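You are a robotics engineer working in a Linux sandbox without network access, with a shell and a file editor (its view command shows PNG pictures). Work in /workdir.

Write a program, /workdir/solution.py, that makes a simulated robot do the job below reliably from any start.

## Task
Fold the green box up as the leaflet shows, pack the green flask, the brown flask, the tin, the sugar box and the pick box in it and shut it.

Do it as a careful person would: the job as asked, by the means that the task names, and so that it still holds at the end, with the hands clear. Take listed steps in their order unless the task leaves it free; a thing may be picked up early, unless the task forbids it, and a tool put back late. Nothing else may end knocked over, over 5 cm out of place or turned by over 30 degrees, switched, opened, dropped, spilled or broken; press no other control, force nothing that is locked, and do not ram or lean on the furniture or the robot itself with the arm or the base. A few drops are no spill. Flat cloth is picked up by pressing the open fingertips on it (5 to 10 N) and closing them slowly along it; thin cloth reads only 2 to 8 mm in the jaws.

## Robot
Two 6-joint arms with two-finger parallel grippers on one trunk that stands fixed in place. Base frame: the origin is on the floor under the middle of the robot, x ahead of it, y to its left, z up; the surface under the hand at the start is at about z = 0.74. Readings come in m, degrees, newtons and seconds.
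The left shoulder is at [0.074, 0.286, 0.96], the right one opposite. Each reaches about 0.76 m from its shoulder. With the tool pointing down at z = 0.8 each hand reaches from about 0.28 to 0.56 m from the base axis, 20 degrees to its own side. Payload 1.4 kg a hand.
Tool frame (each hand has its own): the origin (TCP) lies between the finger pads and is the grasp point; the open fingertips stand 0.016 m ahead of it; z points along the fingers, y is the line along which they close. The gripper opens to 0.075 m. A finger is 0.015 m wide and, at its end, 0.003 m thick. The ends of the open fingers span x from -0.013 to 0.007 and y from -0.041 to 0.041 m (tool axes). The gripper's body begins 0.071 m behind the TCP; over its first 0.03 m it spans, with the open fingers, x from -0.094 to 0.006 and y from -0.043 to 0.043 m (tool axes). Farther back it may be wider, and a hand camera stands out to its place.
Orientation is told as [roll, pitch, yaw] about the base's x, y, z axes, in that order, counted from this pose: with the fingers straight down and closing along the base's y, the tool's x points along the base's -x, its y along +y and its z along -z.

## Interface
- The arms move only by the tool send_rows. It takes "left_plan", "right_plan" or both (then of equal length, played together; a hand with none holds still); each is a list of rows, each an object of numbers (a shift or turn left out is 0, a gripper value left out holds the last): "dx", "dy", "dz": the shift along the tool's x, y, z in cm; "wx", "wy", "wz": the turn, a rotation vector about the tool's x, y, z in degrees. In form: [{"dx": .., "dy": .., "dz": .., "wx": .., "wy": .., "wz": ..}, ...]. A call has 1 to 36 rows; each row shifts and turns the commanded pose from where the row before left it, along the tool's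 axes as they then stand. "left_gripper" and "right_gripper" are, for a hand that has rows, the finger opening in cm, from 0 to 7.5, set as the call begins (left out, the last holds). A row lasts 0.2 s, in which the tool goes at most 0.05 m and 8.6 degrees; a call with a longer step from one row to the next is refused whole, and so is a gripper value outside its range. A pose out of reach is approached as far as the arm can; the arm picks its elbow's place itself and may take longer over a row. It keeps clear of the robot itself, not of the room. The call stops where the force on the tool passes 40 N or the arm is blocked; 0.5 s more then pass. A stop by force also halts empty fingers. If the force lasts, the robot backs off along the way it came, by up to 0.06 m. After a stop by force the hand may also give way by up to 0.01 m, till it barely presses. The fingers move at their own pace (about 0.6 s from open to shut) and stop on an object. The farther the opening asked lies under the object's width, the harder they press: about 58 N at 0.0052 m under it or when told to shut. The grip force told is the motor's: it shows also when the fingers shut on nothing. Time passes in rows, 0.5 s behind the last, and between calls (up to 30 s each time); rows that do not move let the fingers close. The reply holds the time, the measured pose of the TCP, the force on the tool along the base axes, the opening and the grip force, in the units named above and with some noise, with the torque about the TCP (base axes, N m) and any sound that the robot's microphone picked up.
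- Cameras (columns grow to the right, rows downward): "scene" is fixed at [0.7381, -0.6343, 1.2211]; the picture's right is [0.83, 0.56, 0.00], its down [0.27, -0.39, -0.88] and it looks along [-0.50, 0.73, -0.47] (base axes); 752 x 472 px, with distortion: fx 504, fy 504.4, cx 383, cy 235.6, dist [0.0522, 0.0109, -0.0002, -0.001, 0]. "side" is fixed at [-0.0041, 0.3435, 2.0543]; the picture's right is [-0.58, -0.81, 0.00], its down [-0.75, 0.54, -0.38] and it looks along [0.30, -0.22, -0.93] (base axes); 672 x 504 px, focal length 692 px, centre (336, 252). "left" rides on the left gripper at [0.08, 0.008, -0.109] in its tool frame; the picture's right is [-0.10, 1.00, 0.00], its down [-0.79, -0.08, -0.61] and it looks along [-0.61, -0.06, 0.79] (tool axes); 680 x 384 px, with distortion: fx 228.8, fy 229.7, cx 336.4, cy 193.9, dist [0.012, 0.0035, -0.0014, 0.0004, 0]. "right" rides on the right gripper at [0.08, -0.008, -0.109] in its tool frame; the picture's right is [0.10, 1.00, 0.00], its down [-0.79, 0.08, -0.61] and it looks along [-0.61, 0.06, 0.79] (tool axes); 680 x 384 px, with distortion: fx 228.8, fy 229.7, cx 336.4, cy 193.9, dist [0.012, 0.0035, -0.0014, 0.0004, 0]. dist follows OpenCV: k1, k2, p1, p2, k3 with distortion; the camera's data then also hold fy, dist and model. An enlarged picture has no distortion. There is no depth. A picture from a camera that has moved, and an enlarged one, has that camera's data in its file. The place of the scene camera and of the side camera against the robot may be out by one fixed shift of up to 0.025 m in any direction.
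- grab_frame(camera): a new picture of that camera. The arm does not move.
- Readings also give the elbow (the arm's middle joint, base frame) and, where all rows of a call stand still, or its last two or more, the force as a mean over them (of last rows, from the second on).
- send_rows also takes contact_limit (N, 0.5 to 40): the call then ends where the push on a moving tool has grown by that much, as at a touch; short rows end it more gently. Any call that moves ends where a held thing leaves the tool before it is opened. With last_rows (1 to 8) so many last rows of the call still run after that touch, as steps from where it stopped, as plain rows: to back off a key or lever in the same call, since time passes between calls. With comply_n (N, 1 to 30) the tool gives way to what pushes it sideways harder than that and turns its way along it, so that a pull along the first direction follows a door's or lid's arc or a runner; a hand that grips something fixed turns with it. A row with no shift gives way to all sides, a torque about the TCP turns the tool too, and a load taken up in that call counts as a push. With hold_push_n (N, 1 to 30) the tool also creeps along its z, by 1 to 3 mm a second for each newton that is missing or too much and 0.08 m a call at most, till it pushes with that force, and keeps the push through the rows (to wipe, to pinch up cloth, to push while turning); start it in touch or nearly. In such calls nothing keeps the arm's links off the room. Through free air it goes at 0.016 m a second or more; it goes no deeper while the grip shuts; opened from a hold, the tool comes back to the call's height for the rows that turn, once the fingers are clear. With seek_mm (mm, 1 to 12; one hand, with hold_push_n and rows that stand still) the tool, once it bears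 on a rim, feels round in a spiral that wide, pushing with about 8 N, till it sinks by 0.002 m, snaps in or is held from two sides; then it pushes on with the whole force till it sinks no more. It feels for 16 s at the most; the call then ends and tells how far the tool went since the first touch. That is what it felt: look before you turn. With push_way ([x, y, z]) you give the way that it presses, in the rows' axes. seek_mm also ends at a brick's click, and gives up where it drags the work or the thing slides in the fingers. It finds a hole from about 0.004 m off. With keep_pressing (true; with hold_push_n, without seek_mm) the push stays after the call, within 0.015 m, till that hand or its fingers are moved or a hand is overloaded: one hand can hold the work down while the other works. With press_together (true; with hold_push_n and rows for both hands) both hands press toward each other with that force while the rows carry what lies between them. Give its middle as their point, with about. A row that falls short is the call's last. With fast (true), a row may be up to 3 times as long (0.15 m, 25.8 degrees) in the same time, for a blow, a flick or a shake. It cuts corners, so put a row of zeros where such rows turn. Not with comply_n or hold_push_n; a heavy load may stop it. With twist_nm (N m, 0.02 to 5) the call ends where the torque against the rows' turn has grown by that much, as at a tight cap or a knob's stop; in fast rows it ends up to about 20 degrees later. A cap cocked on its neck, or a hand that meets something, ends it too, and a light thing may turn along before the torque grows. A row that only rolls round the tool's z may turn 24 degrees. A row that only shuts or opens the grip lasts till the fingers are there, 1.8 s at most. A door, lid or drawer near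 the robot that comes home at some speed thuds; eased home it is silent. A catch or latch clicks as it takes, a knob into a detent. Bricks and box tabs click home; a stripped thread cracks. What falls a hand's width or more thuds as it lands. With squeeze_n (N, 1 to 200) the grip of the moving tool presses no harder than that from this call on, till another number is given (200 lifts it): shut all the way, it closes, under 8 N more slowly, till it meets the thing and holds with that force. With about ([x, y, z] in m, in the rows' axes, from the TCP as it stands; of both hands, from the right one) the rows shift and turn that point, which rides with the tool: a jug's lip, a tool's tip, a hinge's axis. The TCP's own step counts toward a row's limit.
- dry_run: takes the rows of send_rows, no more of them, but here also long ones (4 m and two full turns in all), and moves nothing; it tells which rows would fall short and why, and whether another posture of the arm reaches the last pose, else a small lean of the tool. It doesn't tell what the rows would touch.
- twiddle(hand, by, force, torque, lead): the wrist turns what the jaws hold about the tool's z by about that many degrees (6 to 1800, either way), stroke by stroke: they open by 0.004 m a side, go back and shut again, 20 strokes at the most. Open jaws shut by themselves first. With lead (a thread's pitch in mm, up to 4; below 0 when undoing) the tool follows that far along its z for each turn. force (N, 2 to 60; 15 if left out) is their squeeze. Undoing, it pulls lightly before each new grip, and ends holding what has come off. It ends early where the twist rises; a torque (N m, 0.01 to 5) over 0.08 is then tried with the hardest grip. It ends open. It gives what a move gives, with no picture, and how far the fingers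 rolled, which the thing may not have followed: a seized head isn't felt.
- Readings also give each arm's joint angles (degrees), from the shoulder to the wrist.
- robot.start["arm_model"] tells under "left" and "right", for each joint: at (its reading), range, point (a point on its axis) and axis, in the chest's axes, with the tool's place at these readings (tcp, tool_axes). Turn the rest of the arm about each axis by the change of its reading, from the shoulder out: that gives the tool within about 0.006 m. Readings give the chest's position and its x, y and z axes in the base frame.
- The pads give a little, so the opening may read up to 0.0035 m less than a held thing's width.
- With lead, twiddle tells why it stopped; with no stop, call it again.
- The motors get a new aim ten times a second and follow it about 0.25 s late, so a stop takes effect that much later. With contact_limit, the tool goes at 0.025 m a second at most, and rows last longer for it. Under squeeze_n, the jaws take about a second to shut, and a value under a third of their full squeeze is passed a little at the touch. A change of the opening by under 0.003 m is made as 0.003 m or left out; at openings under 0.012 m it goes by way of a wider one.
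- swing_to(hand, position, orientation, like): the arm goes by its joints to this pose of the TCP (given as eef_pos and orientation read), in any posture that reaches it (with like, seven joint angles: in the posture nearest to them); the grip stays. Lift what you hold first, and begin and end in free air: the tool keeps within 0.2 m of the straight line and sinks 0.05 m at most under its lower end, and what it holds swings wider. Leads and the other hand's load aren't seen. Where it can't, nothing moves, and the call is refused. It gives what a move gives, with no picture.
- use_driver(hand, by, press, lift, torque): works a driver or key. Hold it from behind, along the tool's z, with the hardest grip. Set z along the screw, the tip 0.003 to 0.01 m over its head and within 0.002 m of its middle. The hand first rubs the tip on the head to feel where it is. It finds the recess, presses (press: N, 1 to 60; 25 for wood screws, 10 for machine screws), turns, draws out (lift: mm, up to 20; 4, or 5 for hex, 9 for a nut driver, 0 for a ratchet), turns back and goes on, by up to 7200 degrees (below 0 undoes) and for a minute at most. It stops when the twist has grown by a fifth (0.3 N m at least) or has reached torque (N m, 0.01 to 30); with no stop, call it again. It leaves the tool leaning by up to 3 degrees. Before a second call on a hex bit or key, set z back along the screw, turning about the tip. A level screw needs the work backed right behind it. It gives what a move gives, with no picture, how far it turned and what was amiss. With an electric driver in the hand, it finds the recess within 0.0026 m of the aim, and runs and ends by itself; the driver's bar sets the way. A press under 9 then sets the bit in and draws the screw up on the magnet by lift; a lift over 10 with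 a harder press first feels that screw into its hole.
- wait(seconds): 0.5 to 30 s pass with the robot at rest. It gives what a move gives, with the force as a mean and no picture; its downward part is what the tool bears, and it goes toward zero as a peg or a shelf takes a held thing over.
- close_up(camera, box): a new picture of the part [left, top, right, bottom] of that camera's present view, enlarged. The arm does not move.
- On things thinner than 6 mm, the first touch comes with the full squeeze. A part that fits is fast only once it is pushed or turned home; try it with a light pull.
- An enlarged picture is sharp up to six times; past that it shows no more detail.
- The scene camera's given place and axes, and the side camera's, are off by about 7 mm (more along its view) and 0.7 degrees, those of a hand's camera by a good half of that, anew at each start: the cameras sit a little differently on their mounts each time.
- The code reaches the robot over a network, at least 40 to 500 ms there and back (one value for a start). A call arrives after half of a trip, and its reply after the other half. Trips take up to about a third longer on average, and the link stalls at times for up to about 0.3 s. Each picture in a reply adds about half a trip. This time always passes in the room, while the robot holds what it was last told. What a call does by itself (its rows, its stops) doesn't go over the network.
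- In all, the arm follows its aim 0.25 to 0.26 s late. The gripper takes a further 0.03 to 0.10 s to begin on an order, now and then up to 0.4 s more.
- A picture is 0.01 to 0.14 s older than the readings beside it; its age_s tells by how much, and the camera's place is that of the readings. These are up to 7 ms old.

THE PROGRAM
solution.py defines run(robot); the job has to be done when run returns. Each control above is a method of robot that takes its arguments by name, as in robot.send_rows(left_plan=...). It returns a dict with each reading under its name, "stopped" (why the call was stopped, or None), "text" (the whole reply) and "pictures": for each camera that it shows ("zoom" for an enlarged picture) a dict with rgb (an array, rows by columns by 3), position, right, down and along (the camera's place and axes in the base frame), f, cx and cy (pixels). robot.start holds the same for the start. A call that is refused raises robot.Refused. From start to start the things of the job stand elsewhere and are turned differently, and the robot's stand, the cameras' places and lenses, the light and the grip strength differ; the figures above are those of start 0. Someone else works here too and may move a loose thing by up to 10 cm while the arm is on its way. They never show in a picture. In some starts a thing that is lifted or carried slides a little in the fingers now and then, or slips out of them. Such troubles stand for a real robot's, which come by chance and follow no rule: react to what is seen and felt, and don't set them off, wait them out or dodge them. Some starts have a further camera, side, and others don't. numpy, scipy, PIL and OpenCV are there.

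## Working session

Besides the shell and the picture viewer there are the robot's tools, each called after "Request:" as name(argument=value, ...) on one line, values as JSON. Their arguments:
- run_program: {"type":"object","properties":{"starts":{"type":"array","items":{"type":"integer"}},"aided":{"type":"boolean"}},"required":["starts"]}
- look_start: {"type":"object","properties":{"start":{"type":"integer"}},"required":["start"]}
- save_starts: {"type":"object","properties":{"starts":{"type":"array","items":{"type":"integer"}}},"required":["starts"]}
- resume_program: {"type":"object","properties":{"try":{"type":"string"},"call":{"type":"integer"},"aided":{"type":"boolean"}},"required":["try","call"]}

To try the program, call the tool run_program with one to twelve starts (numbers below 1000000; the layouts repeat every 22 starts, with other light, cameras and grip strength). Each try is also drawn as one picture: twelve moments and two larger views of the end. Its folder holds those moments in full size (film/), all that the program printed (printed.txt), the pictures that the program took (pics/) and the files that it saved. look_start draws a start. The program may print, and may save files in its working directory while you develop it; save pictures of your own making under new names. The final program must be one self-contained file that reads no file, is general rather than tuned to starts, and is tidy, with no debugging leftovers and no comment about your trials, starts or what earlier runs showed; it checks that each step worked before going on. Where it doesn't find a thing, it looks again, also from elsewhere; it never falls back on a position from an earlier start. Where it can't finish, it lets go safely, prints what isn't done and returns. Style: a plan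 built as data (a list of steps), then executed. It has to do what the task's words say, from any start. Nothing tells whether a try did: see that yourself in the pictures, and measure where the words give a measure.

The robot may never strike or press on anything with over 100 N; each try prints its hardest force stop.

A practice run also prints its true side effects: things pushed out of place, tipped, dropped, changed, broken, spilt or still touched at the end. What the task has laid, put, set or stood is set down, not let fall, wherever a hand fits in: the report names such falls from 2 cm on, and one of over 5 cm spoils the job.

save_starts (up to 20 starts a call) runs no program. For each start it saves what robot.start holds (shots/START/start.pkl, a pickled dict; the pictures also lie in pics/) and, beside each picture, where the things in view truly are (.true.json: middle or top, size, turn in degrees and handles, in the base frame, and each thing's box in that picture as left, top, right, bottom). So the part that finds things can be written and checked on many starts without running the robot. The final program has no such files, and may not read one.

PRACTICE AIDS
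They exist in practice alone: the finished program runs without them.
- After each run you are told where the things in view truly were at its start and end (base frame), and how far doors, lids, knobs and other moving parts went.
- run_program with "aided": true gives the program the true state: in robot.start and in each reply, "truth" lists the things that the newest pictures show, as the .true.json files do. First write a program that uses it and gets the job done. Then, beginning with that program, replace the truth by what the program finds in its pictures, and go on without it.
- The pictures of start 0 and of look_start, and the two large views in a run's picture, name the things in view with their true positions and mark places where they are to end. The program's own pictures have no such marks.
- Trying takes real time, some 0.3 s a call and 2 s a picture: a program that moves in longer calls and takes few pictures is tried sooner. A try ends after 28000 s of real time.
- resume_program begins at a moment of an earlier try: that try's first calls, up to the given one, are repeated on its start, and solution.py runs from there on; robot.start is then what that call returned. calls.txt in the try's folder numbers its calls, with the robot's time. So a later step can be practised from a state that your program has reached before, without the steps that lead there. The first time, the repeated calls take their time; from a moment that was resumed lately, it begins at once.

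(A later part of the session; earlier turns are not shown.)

```bash
cd /workdir && ls dev && wc -l dev/*.py
```

```text
core.py
e1.py
e2.py
e3.py
e4.py
e5.py
e6.py
exp.py
hands.py
job.py
kin.py
lib.py
mk.sh
mock.py
model.py
p1.py
p2.py
p3.py
plan.py
v.py
  114 dev/core.py
    7 dev/e1.py
   24 dev/e2.py
   15 dev/e3.py
   14 dev/e4.py
   16 dev/e5.py
    8 dev/e6.py
   39 dev/exp.py
  117 dev/hands.py
  136 dev/job.py
   74 dev/kin.py
   19 dev/lib.py
   44 dev/mock.py
  118 dev/model.py
   14 dev/p1.py
   24 dev/p2.py
   10 dev/p3.py
   60 dev/plan.py
    8 dev/v.py
  861 total
```

```bash
cd /workdir && cat dev/kin.py dev/model.py
```

```text
import numpy as np, cv2, time, pickle
from scipy import ndimage
from scipy.optimize import least_squares
from scipy.spatial.transform import Rotation as Rot
np.set_printoptions(precision=4, suppress=True, linewidth=170)
HANDS = ("left", "right")
DOWN = np.diag([-1.0, 1.0, -1.0])
def unit(v):
    v = np.asarray(v, float); return v / np.linalg.norm(v)
def rot(axis, deg):
    return cv2.Rodrigues(unit(axis) * np.radians(deg))[0]
def pose(R=np.eye(3), p=(0, 0, 0)):
    T = np.eye(4); T[:3, :3] = R; T[:3, 3] = p; return T
def inv(T):
    return pose(T[:3, :3].T, -T[:3, :3].T @ T[:3, 3])
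def apply(T, p):
    return np.asarray(p, float) @ T[:3, :3].T + T[:3, 3]
def rotvec(R):
    return np.degrees(Rot.from_matrix(R).as_rotvec())
def rpy(o):
    return Rot.from_euler("xyz", o, degrees=True).as_matrix() @ DOWN
def read_pose(r, h):
    return pose(rpy(r[h + "_orientation"]), r[h + "_eef_pos"])
def blend(A, B, t):
    w = Rot.from_matrix(A[:3, :3].T @ B[:3, :3]).as_rotvec()
    return pose(A[:3, :3] @ Rot.from_rotvec(w * t).as_matrix(), A[:3, 3] * (1 - t) + B[:3, 3] * t)
LIM = np.array([[-148, 173], [-88, 118], [2, 175], [-88, 88], [2, 178], [-118, 118.]])
def chain(h):
    s = 1 if h == "left" else -1
    P = np.array([[.06, .3*s, .96], [.08, .3*s, .96], [.08, .3*s, 1.224], [.02, .3*s, 1.469], [.02, .3*s, 1.543], [.02, .3*s, 1.543]])
    A = np.array([[0, 0, -s], [0, 1, 0], [0, 1, 0], [0, 1, 0], [-s, 0, 0], [0, 1, 0.]])
    T = pose(np.array([[1, 0, 0], [0, 0, s], [0, -s, 0.]]).T, [.064, .1337*s, 1.543])
    return P, A, T
def fk(h, q, full=False):
    P, A, T = chain(h); M = np.eye(4); pts = []; ax = []
    for p, a, t in zip(P, A, q):
        pts.append(apply(M, p)); ax.append(M[:3, :3] @ a)
        R = rot(a, t); M = M @ pose(R, p - R @ p)
    return (M @ T, np.array(pts), np.array(ax)) if full else M @ T
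def ik(h, T):
    s = 1 if h == "left" else -1
    x, z = T[:3, 0], T[:3, 2]
    W = T[:3, 3] - .044 * x - .1663 * z - [.06, .3 * s, .96]
    az = np.arctan2(W[1], W[0]); e = np.array([np.cos(az), np.sin(az), 0]); n = np.array([-e[1], e[0], 0])
    phi = np.arctan2(z @ e, z[2])
    if phi < -1: phi += 2*np.pi
    q5 = np.degrees(np.arccos(np.clip(-s * (z @ n), -1, 1)))
    r, hh = W @ e - .02 - .074 * np.sin(phi), W[2] - .074 * np.cos(phi)
    l1, l2 = .264, np.hypot(.06, .245); d = np.hypot(r, hh)
    c = (d*d - l1*l1 - l2*l2) / (2*l1*l2)
    b = np.arccos(np.clip(c, -1, 1))
    q2 = np.arctan2(r, hh) - np.arctan2(l2*np.sin(b), l1 + l2*np.cos(b))
    q3 = b + np.arctan2(.06, .245)
    a5 = np.cos(phi) * e - np.sin(phi) * np.array([0, 0, 1.])
    q6 = np.degrees(np.arctan2(np.cross(a5, x) @ (-s * z), a5 @ x))
    q = np.array([-s*np.degrees(az), np.degrees(q2), np.degrees(q3), np.degrees(phi - q2 - q3), q5, q6])
    margin = min((q - LIM[:, 0]).min(), (LIM[:, 1] - q).min(), (l1 + l2 - d) * 1000)
    return q, margin
def joints(r, h):
    return np.delete(r[h + "_joint angles"], 2)
def tool(z, x):
    z = unit(z); x = np.asarray(x, float); x = unit(x - z * (x @ z))
    return np.column_stack([x, np.cross(z, x), z])
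def cam_pose(pic):
    R = np.column_stack([pic["right"], pic["down"], pic["along"]])
    U, _, V = np.linalg.svd(R)
    return pose(U @ V, pic["position"])
def project(pic, P, C=None):
    Q = apply(inv(cam_pose(pic) if C is None else C), P)
    z = np.maximum(Q[..., 2], 1e-4); x, y = Q[..., 0] / z, Q[..., 1] / z
    k1, k2, p1, p2, k3 = pic.get("dist", (0,) * 5)
    r = np.minimum(x*x + y*y, 9); k = 1 + r * (k1 + r * (k2 + r * k3))
    x, y = x*k + 2*p1*x*y + p2*(r + 2*x*x), y*k + p1*(r + 2*y*y) + 2*p2*x*y
    return np.stack([pic["f"] * x + pic["cx"], pic.get("fy", pic["f"]) * y + pic["cy"]], -1)
TABLE = 0.74
THICK = 0.0028
def _mirror(half):
    return half + [(-u, v) for u, v in half[::-1]]
def _panels():
    P = {"base": (None, None, None, _mirror([(106.4, -81.6), (106.4, 81.8)])),
         "front": ("base", (0, 81.8), (1, 0), _mirror([(107.8, 81.8), (107.8, 135)])),
         "top": ("front", (0, 135), (1, 0), _mirror([(103.6, 135), (103.6, 142)])),
         "inner": ("top", (0, 142), (1, 0), _mirror([(103.3, 142), (100.3, 192.2), (77, 192.2), (74.5, 195.5), (44, 195.5), (41.5, 192.2)])),
         "back": ("base", (0, -81.6), (-1, 0), _mirror([(106.4, -134.6), (106.4, -81.6)])),
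         "lid": ("back", (0, -134.6), (-1, 0), _mirror([(102.4, -287.5), (102.4, -134.6)])),
         "flap": ("lid", (0, -287.5), (-1, 0), _mirror([(85.3, -331.5), (98, -287.5)]))}
    for n, s in (("far", 1), ("near", -1)):
        def side(points): return [(s * u, v) for u, v in points][::s]
        P[n] = ("base", (s * 106.4, 0), (0, -s), side([(106.4, -78.3), (159.5, -78.3), (159.5, 78.3), (106.4, 78.3)]))
        P[n + " front ear"] = (n, (s * 133, 78.3), (1, 0), side([(110, 78.3), (157.5, 78.3), (157.5, 118), (147.5, 138), (110, 138)]))
        P[n + " back ear"] = (n, (s * 133, -78.3), (-1, 0), side([(110, -138), (147.5, -138), (157.5, -118), (157.5, -78.3), (110, -78.3)]))
        P[n + " wing"] = ("lid", (s * 101.9, -211), (0, -s), side([(101.9, -280.7), (146.8, -262), (146.8, -189.5), (137.5, -171), (129, -158), (120, -148.8), (110.5, -142.8), (101.9, -140.8)]))
    return P
PANELS = _panels()
OUTLINE = {n: np.array([(u / 1000, v / 1000, 0) for u, v in p[3]]) for n, p in PANELS.items()}
def frames(B, angles):
    F = {"base": B}
    for n, (parent, at, axis, _) in PANELS.items():
        if parent:
            R = rot((*axis, 0), angles.get(n, 0)); c = np.array([*at, 0]) / 1000
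            F[n] = F[parent] @ pose(R, c - R @ c)
    return F
def inside(poly, P):
    a, b = poly[:, None, :2], np.roll(poly, -1, 0)[:, None, :2]
    x, y = P[None, :, 0], P[None, :, 1]
    cross = ((a[..., 1] > y) != (b[..., 1] > y)) & (x < (b[..., 0] - a[..., 0]) * (y - a[..., 1]) / (b[..., 1] - a[..., 1] + 1e-12) + a[..., 0])
    return cross.sum(0) % 2 == 1
def hits(F, eye, P):
    """For rays from eye through P: per panel the ray parameter of the hit (inf if none)."""
    out = []
    for n in PANELS:
        I = inv(F[n]); e = apply(I, eye); d = apply(I, P) - e
        t = -e[2] / np.where(np.abs(d[:, 2]) < 1e-9, 1e-9, d[:, 2])
        out.append(np.where((t > 0) & inside(OUTLINE[n], e + d * t[:, None]), t, np.inf))
    return np.array(out)
def _samples(gap=0.006):
    S = []
    for i, (n, poly) in enumerate(OUTLINE.items()):
        for a, b in zip(poly, np.roll(poly, -1, 0)):
            L = np.linalg.norm(b - a); k = int(round(L / gap))
            if L < 0.008: continue
            t = (b - a) / L
            for s in (np.arange(k) + .5) / k:
                S.append((i, *(a + (b - a) * s), *t, t[1], -t[0], 0))
    S = np.array(S)
    return S[:, 0].astype(int), S[:, 1:4], S[:, 4:7], S[:, 7:10]
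S_PANEL, S_POINT, S_ALONG, S_OUT = _samples()
def greenness(rgb):
    f = cv2.GaussianBlur(rgb.astype(np.float32), (0, 0), 0.7)
    return f[..., 1] - 0.5 * (f[..., 0] + f[..., 2])
def draw_model(pic, F, C=None, colour=(255, 0, 255), im=None, k=1):
    im = cv2.resize(pic["rgb"], None, fx=k, fy=k, interpolation=cv2.INTER_CUBIC) if im is None else im
    C = cam_pose(pic) if C is None else C
    T = np.array(list(F[n] for n in PANELS))[S_PANEL]
    up = np.sign(np.einsum("ni,ni->n", C[:3, 3] - T[:, :3, 3], T[:, :3, 2]))
    P = np.einsum("nij,nj->ni", T[:, :3, :3], S_POINT) + T[:, :3, 3] + T[:, :3, 2] * up[:, None] * THICK / 2
    vis = (hits(F, C[:3, 3], P).min(0) > 0.995) & (apply(inv(C), P)[:, 2] > .02)
    for x, y in (project(pic, P[vis], C) + .5) * k - .5:
        if abs(x) < 5000 and abs(y) < 5000: cv2.circle(im, (int(round(x)), int(round(y))), 1, colour, -1)
    return im
def nudge(T, d):
    return T @ pose(Rot.from_rotvec(d[3:]).as_matrix(), d[:3])
def edge_matches(pic, C, F, reach):
    """Outline samples that stand against something not green, and the green border found near each."""
    if "green" not in pic:
        pic["green"] = greenness(pic["rgb"])
    G = pic["green"]; H, W = G.shape; eye = C[:3, 3]
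    T = np.array([F[n] for n in PANELS])[S_PANEL]
    up = np.sign(np.einsum("ni,ni->n", eye - T[:, :3, 3], T[:, :3, 2]))
    local = S_POINT + np.outer(up, [0, 0, THICK / 2])
    P, A, O = [np.einsum("nij,nj->ni", T[:, :3, :3], v) for v in (local, S_ALONG, S_OUT)]
    P = P + T[:, :3, 3]
    xy = project(pic, P, C); t = project(pic, P + A * 1e-3, C) - xy
    n = np.column_stack([t[:, 1], -t[:, 0]]); n /= np.linalg.norm(n, axis=1)[:, None] + 1e-12
    o = np.einsum("ni,ni->n", project(pic, P + O * 1e-3, C) - xy, n); n *= np.sign(o)[:, None]
    ray = P - eye; dist = np.linalg.norm(ray, axis=1)
    N = np.cross(A, ray); N /= np.linalg.norm(N, axis=1)[:, None] + 1e-12; N *= np.sign(np.einsum("ni,ni->n", N, O))[:, None]
    ok = (apply(inv(C), P)[:, 2] > .03) & (xy[:, 0] > 3) & (xy[:, 0] < W - 4) & (xy[:, 1] > 3) & (xy[:, 1] < H - 4)
    idx = np.flatnonzero(ok)
    if len(idx):
        gap = np.maximum(.004, 3 * dist[idx] / pic["f"])[:, None]
        free = np.isinf(hits(F, eye, P[idx] + N[idx] * gap).min(0)) & np.isinf(hits(F, eye, P[idx] + N[idx] * gap * 2).min(0))
        idx = idx[free]
    if not len(idx):
        return idx, local[idx], xy[idx], n[idx], np.zeros(0), 0
    s = np.arange(-reach - 3, reach + 3.01, .5)
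    Q = (xy[idx, None] + n[idx, None] * s[None, :, None]).astype(np.float32)
    prof = cv2.remap(G, Q[..., 0], Q[..., 1], cv2.INTER_LINEAR, borderMode=cv2.BORDER_REPLICATE)
    drop = prof[:, :-4] - prof[:, 4:]; s2 = s[2:-2]
    level = np.maximum(np.percentile(prof[:, :6], 70), 8)
    score = drop * np.exp(-0.5 * (s2 / (reach * .8 + 1)) ** 2)
    j = np.clip(score.argmax(1), 1, len(s2) - 2); r = np.arange(len(idx))
    a, b, c = drop[r, j - 1], drop[r, j], drop[r, j + 1]
    off = s2[j] + .5 * np.clip(.5 * (a - c) / np.minimum(a - 2 * b + c, -1e-6), -1, 1)
    good = b > 0.15 * level
    total = len(idx); idx = idx[good]
    return idx, local[idx], xy[idx] + n[idx] * off[good, None], n[idx], np.minimum(b[good] / (.4 * level), 1), total
def fit_camera(pic, F, C, reaches=(24, 16, 10, 6, 4, 3, 3), prior=(.02, .1)):
    C0 = C
    for reach in reaches:
        idx, local, target, n, w, total = edge_matches(pic, C, F, reach)
        if len(idx) < 10: return C, 0, 99
        T = np.array([F[k] for k in PANELS])[S_PANEL[idx]]
        P = np.einsum("nij,nj->ni", T[:, :3, :3], local) + T[:, :3, 3]
        def res(C): return np.einsum("ni,ni->n", project(pic, P, C) - target, n)
        for it in range(4):
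            r = res(C); J = np.column_stack([(res(nudge(C, e * 1e-5)) - r) / 1e-5 for e in np.eye(6)])
            ww = w / (1 + (r / (reach / 4)) ** 2) ** 2
            D = inv(C0) @ C; d0 = np.r_[D[:3, 3], np.radians(rotvec(D[:3, :3]))]; L = np.diag(np.repeat(prior, 3) ** -2.)
            C = nudge(C, -np.linalg.solve(J.T @ (J * ww[:, None]) + L, J.T @ (ww * r) + L @ d0))
    r = res(C)
    return C, int((np.abs(r) < 1).sum()), total
```

```bash
cd /workdir && cat dev/core.py dev/hands.py
```

```text
def rays(pic, xy):
    K = np.array([[pic["f"], 0, pic["cx"]], [0, pic.get("fy", pic["f"]), pic["cy"]], [0, 0, 1]])
    n = cv2.undistortPoints(np.asarray(xy, float).reshape(-1, 1, 2), K, np.array(pic.get("dist", (0,) * 5), float))[:, 0]
    return np.column_stack([n, np.ones(len(n))])
def green_mask(rgb):
    f = cv2.GaussianBlur(rgb.astype(np.float32), (0, 0), 1)
    r, g, b = f[..., 0], f[..., 1], f[..., 2]
    return (g > 1.14 * r + 2) & (g > 1.04 * b + 2) & (g > 30)
def _flat_distance():
    m = np.zeros((800, 1000), np.uint8)
    for poly in OUTLINE.values():
        cv2.fillPoly(m, [np.round((poly[:, 1::-1] * 1000 + [550, 400]) * 16).astype(np.int32)], 1, shift=4)
    m = cv2.morphologyEx(m, cv2.MORPH_CLOSE, np.ones((7, 7), np.uint8))
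    return (cv2.distanceTransform(1 - m, cv2.DIST_L2, 5) - cv2.distanceTransform(m, cv2.DIST_L2, 5)) / 1000
FLAT_DISTANCE = _flat_distance()
def flat_distance(P):
    return ndimage.map_coordinates(FLAT_DISTANCE, (P[:, :2] * 1000 + [400, 550]).T, order=1, mode="nearest")
def find_blank(pic, C, guess=None):
    """Pose of the camera in the frame of the flat blank, and the share of the green border that fits."""
    m = cv2.morphologyEx(green_mask(pic["rgb"]).astype(np.uint8), cv2.MORPH_CLOSE, np.ones((5, 5), np.uint8))
    n, lab, stats, _ = cv2.connectedComponentsWithStats(m)
    if n < 2: return None, 0
    m = (lab == 1 + stats[1:, 4].argmax()).astype(np.uint8)
    xy = max(cv2.findContours(m, cv2.RETR_EXTERNAL, cv2.CHAIN_APPROX_NONE)[0], key=len)[:, 0]
    H, W = m.shape; lum = pic["rgb"].mean(2)
    dark = cv2.morphologyEx(((lum < .62 * np.median(lum[m > 0])) & (m == 0)).astype(np.uint8), cv2.MORPH_OPEN, np.ones((6, 6), np.uint8))
    dark = cv2.dilate(dark, np.ones((9, 9), np.uint8))
    xy = xy[(xy[:, 0] > 2) & (xy[:, 0] < W - 3) & (xy[:, 1] > 2) & (xy[:, 1] < H - 3) & (dark[xy[:, 1], xy[:, 0]] == 0)]
    if len(xy) < 80: return None, 0
    D = rays(pic, xy[::max(1, len(xy) // 250)]); body = np.argwhere(m > 0)[:, ::-1]; Din = rays(pic, body[::max(1, len(body) // 150)])
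    def on_card(X, D):
        d = D @ X[:3, :3].T
        return X[:3, 3] + d * ((THICK / 2 - X[2, 3]) / np.minimum(d[:, 2], -.03))[:, None]
    if guess is None:
        X = pose(p=(0, 0, -TABLE)) @ C; P = on_card(X, D); mid = (np.percentile(P, 3, 0) + np.percentile(P, 97, 0)) / 2
        seeds = [pose(p=(0, dv, 0)) @ pose(rot((0, 0, 1), -a)) @ pose(p=-mid * [1, 1, 0]) @ X for a in range(0, 360, 30) for dv in (-.13, -.065, 0)]
    else:
        seeds = [inv(guess) @ C]
    best = (None, -1)
    for X0 in seeds:
        def place(x): return pose(rot((0, 0, 1), x[2]), (x[0], x[1], 0)) @ nudge(X0, np.r_[0, 0, 0, np.radians(x[3:6])]) + pose(np.zeros((3, 3)), (0, 0, x[6])) - np.diag([0, 0, 0, 1])
        def res(x):
            X = place(x)
            return np.r_[flat_distance(on_card(X, D)), np.maximum(flat_distance(on_card(X, Din)), 0), x[3:6] * .001, x[6] * .3]
        x = np.zeros(7)
        for scale in (.03, .01, .004):
            x = least_squares(res, x, loss="cauchy", f_scale=scale, x_scale=[.01, .01, 2, 2, 2, 2, .01], diff_step=None, max_nfev=15).x
        r = res(x); score = np.mean(np.abs(r[:len(D)]) < .003) - np.mean(r[len(D):-4] > .003)
        if score > best[1]: best = (place(x), score)
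    return best
def level(B):
    return pose(rot((0, 0, 1), np.degrees(np.arctan2(B[1, 0] - B[0, 1], B[0, 0] + B[1, 1]))), (B[0, 3], B[1, 3], TABLE + THICK / 2))
def cam_mount(h):
    s = 1 if h == "left" else -1
    return pose(tool((-.61, -.06 * s, .79), (-.0977 * s, .9952, 0)), (.08, .008 * s, -.109))
def gravity_load(h, q):
    T, P, A = fk(h, q, True); mass = (1.5, 1, .5, .9)
    at = ((P[1] + P[2]) / 2, (P[2] + P[3]) / 2, (P[3] + P[4]) / 2, P[4] + T[:3, 2] * .05)
    return T, P, A, np.array([0] + [sum(A[j] @ np.cross(at[k] - P[j], (0, 0, -9.81 * mass[k])) for k in range(j - 1, 4)) for j in range(1, 5)] + [0])
SAG = np.array([0, .09, .13, .35, .7, 0])
STIFFNESS = np.array([80, 80, 80, 10, 10, 10])
def strain(h, q, load):
    """How far the joints' aim must lie beyond q to exert load: a force (base axes) and its torque arm (tool axes)."""
    T, P, A = fk(h, q, True)
    return np.degrees(np.cross(A, apply(T, load[3:]) - P) @ load[:3] / STIFFNESS)
def friction(h, q, load):
    """By how many degrees each joint trails its aim, and by how many it sags."""
    weight = gravity_load(h, q)[3]; net = weight - np.radians(strain(h, q, load)) * STIFFNESS
    return np.array([.35, .15, .15, .7, .65, .6]) + np.abs(net) * [.15, .15, .19, 1, 1, 0], weight * [0, .03, .06, 0, 0, 0]
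LATER = np.array([0, 0, 0, .09, .09, .09])
class Arm:
    """What is known of one arm: where its hand truly is for given joint readings."""
    SIGMA = np.r_[2, 2, 2, 5, 2, 2, 20, 20, 12, .4, .4, 4, 4, 4, .5, .5, .5]
    def __init__(self, name):
        self.name = name; self.x = np.zeros(17); self.seen = []; self.local = None
        self.foot = pose(p=(.06, .3 if name == "left" else -.3, .92))
    def rigid(self, q, x, sag=None):
        sag = gravity_load(self.name, q)[3] * SAG if sag is None else sag
        return nudge(self.foot, np.r_[x[6:9] / 1000, np.radians(x[9:11]), 0]) @ inv(self.foot) @ fk(self.name, q + x[:6] + sag)
    def mount(self, x=None):
        x = self.x if x is None else x
        return nudge(cam_mount(self.name), np.r_[x[11:14] / 1000, np.radians(x[14:17])])
    @staticmethod
    def kernel(A, B):
        d = (((A[:, None] - B[None]) / [35, 25, 25, 50, 70, 200]) ** 2).sum(-1)
        return np.exp(-d / 2)
    def true_pose(self, q):
        T = self.rigid(q, self.x)
        if self.local is None: return T
        d = (self.kernel(q[None], self.local[0]) @ self.local[1])[0]
        return pose(Rot.from_rotvec(np.radians(d[3:])).as_matrix() @ T[:3, :3], T[:3, 3] + d[:3] / 1000)
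    def joints_for(self, T):
        G = T
        for _ in range(5):
            q, margin = ik(self.name, G); N = self.true_pose(q); F = fk(self.name, q)
            G = pose(T[:3, :3] @ N[:3, :3].T @ F[:3, :3], F[:3, 3] + T[:3, 3] - N[:3, 3])
        return ik(self.name, G)
    def learn(self, q, C):
        self.seen.append((q, C, gravity_load(self.name, q)[3] * SAG))
        Q = np.array([s[0] for s in self.seen]); K = self.kernel(Q, Q); I = np.eye(len(Q))
        Ks = [K * s ** 2 + I * n ** 2 for s, n in ((5, .8), (2, .8), (1.5, .8), (.2, .2), (.2, .2), (.2, .2))]
        white = [np.linalg.inv(np.linalg.cholesky(k)) for k in Ks]
        def errors(x):
            M = inv(self.mount(x)); out = []
            for q, C, sag in self.seen:
                T, N = C @ M, self.rigid(q, x, sag)
                out.append(np.r_[(T[:3, 3] - N[:3, 3]) * 1000, rotvec(T[:3, :3] @ N[:3, :3].T)])
            return np.array(out)
        def res(x):
            E = errors(x)
            return np.concatenate([w @ E[:, i] for i, w in enumerate(white)] + [x / self.SIGMA])
        self.x = least_squares(res, self.x, max_nfev=3).x
        E = errors(self.x); S = (5, 2, 1.5, .2, .2, .2)
        self.local = Q, np.column_stack([S[i] ** 2 * np.linalg.solve(Ks[i], E[:, i]) for i in range(6)])
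import re
from collections import namedtuple
TIP = np.array([0, 0, .016])
UP = np.array([0, 0, 1.])
Way = namedtuple("Way", "pose force speed free rest at", defaults=((0, 0, 0), .1, False, 0, TIP))
class Trouble(Exception):
    pass
def attitude(az, a=0, b=0):
    """Fingers down, the camera toward the azimuth az, the hand's top leaning by a toward x and by b toward y."""
    return Rot.from_rotvec(np.radians([-b, a, 0])).as_matrix() @ tool(-UP, rot(UP, az)[:, 0])
def tip_pose(R, p, y=0, x=0):
    return pose(R, np.asarray(p, float) - R @ (x, y, TIP[2]))
def shifted(T, d):
    return pose(p=d) @ T
class Hands:
    """Moves the hands along true poses, making up for the joints' friction and give."""
    def __init__(self, robot):
        self.robot = robot; self.r = robot.start; self.log = []
        self.arm = {h: Arm(h) for h in HANDS}
        self.cmd, self.aim, self.lead, self.force = {}, {}, {}, {}
        for h in HANDS: self.resync(h)
    def resync(self, h):
        self.cmd[h] = read_pose(self.r, h); self.aim[h] = self.q(h); self.lead[h] = np.zeros(6); self.force[h] = np.r_[0, 0, 0, TIP]
    def q(self, h): return ik(h, read_pose(self.r, h))[0]
    def now(self, h): return self.arm[h].true_pose(self.q(h))
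    def goal(self, h): return self.arm[h].true_pose(self.aim[h])
    def camera(self, h): return self.now(h) @ self.arm[h].mount()
    def width(self, h): return self.r[h + "_gripper_width"]
    def felt(self, h):
        """The force that the fingers exert, as the give of the joints tells it."""
        q = self.q(h); T, P, A = fk(h, q, True); trail, sag = friction(h, q, self.force[h]); w = 1 / np.radians(trail)
        give = np.radians(ik(h, self.cmd[h])[0] - q - self.lead[h] * trail + sag)
        return np.linalg.lstsq(np.cross(A, apply(T, self.force[h][3:]) - P) * (w / STIFFNESS)[:, None], give * w, rcond=None)[0]
    def take(self, r, tag=""):
        if "left_eef_pos" in r: self.r = r
        self.log.append({**self.r, **r, "tag": tag, "pictures": dict(r["pictures"]), "T": {h: self.now(h) for h in HANDS}, "goal": {h: self.goal(h) for h in HANDS}, "aim": dict(self.aim), "lead": dict(self.lead), "cmd": dict(self.cmd), "force": dict(self.force), "mount": {h: self.arm[h].mount() for h in HANDS}, "B": getattr(self, "B", None), "angles": dict(getattr(self, "angles", {}))})
        return r
    def picture(self, cam, tag=""):
        return self.take(self.robot.grab_frame(camera=cam), tag)["pictures"][cam]
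    def track(self, h, ways):
        """Per row, the joints' aim and the force to exert."""
        rows = [(self.aim[h], self.force[h])]; last = self.goal(h)
        for w in [ways] if isinstance(ways, Way) else ways:
            to = last if w.pose is None else w.pose; q0, f0 = rows[-1]
            if w.free:
                q1, margin = self.arm[h].joints_for(to)
                n = int(np.abs((q1 - q0) / [4, 4, 5, 6, 6, 8]).max()) + 1
                part = [(q, margin) for q in np.linspace(q0, q1, n + 1)[1:]]
            else:
                D = inv(last) @ to
                n = int(max(np.linalg.norm(D[:3, 3]) / w.speed, np.linalg.norm(rotvec(D[:3, :3])) / 35, np.linalg.norm(w.force - f0[:3]) / 35) / .2) + 1
                part = [self.arm[h].joints_for(blend(last, to, (k + 1) / n)) for k in range(n)]
            if min(m for _, m in part) < -3: raise Trouble("the %s hand does not reach so far %s" % (h, np.round(min(part, key=lambda p: p[1])[0])))
            rows += [(q, f0 + (np.r_[w.force, w.at] - f0) * (k + 1) / n) for k, (q, _) in enumerate(part)]
            rows += rows[-1:] * w.rest; last = to
        return rows[1:]
    def go(self, left=None, right=None, grips=None, tag="", **options):
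        grips = grips or {}
        ways = {h: w for h, w in (("left", left), ("right", right)) if w is not None}
        tracks = {h: self.track(h, w) for h, w in ways.items()}
        for h in grips: tracks.setdefault(h, [(self.aim[h], self.force[h])])
        aims = {h: [] for h in tracks}; count = max(map(len, tracks.values()))
        for h, rows in tracks.items():
            rows = rows + rows[-1:] * (count - len(rows))
            for (q, force), (after, _) in zip(rows, rows[1:] + rows[-1:]):
                self.lead[h] = np.clip(self.lead[h] + 6 * (q - self.aim[h]), -1, 1)
                self.aim[h], self.force[h] = q, force
                aims[h].append(self.command(h, (after - q) / .2))
        return self.send(aims, grips, tag, **options)
    def command(self, h, rate=0):
        trail, sag = friction(h, self.aim[h], self.force[h])
        q = self.aim[h] + self.lead[h] * trail - sag + strain(h, self.aim[h], self.force[h]) + LATER * rate
        return fk(h, np.clip(q, LIM[:, 0] + .3, LIM[:, 1] - .3))
    def send(self, aims, grips, tag, **options):
        fine = {h: [] for h in aims}; last = dict(self.cmd)
        for row in zip(*aims.values()):
            steps = [inv(last[h]) @ T for h, T in zip(aims, row)]
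            n = int(max(max(np.linalg.norm(D[:3, 3]) / .048, np.linalg.norm(rotvec(D[:3, :3])) / 8.4) for D in steps)) + 1
            for h, T in zip(aims, row):
                fine[h] += [blend(last[h], T, (k + 1) / n) for k in range(n)]; last[h] = T
        count = len(fine[h])
        for first in range(0, count, 36):
            args = {h + "_gripper": float(np.clip(w * 100, 0, 7.5)) for h, w in grips.items()}
            for h in fine:
                args[h + "_plan"] = []
                for T in fine[h][first:first + 36]:
                    D = inv(self.cmd[h]) @ T; self.cmd[h] = T
                    args[h + "_plan"].append(dict(zip(("dx", "dy", "dz", "wx", "wy", "wz"), map(float, [*D[:3, 3] * 100, *rotvec(D[:3, :3])]))))
            r = self.take(self.robot.send_rows(**args, **options), tag)
            if r["stopped"] and "left the tool" in r["stopped"]:
                done = first + int(re.search(r"row (\d+)", r["stopped"]).group(1)) - 1
                rest = {h: fine[h][done:] if h in fine else [self.cmd[h]] * (count - done) for h in HANDS}
                self.cmd = {h: read_pose(r, h) for h in HANDS}
                return self.send({h: [blend(self.cmd[h], rest[h][0], t) for t in (.3, .6)] + rest[h] for h in HANDS}, grips, tag, **options)
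            why = r["stopped"] or next((line for line in r["text"].splitlines() if "out of reach" in line), None)
            if why:
                for h in HANDS if r["stopped"] else fine: self.resync(h)
                raise Trouble(why)
        return r
    def settle(self, h, tol=.0025, rounds=2):
        """Works off what the friction has left of the way."""
        for _ in range(rounds):
            if np.linalg.norm(self.now(h)[:3, 3] - self.goal(h)[:3, 3]) < tol: return
            e = self.aim[h] - self.q(h); lead = self.lead[h] + e / friction(h, self.aim[h], self.force[h])[0]
            self.lead[h] = np.where(np.abs(e) < .1, self.lead[h], np.where(e * self.lead[h] > 0, lead, np.sign(e) * .75))
            self.send({h: [self.command(h)] * 2}, {}, "settle")
    def eased(self, h, T, y=0):
        """T, leaning about the fingertips toward the shoulder as far as the arm needs."""
        tip = apply(T, (0, y, TIP[2])); axis = np.cross(tip - self.arm[h].foot[:3, 3], UP)
        for lean in range(0, 60, 2):
            E = tip_pose(rot(axis, lean) @ T[:3, :3], tip, y); q = self.arm[h].joints_for(E)[0]
            if q[2] > 38: break
        return E
    def over(self, h, T, height=.09):
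        """The ways up from where the hand is, across at that height over the table and down to T."""
        def high(T): return self.eased(h, shifted(T, UP * max(0, TABLE + height - apply(T, TIP)[2])))
        return [Way(None), Way(high(self.goal(h))), Way(high(T), free=True), Way(T, speed=.08)]
```

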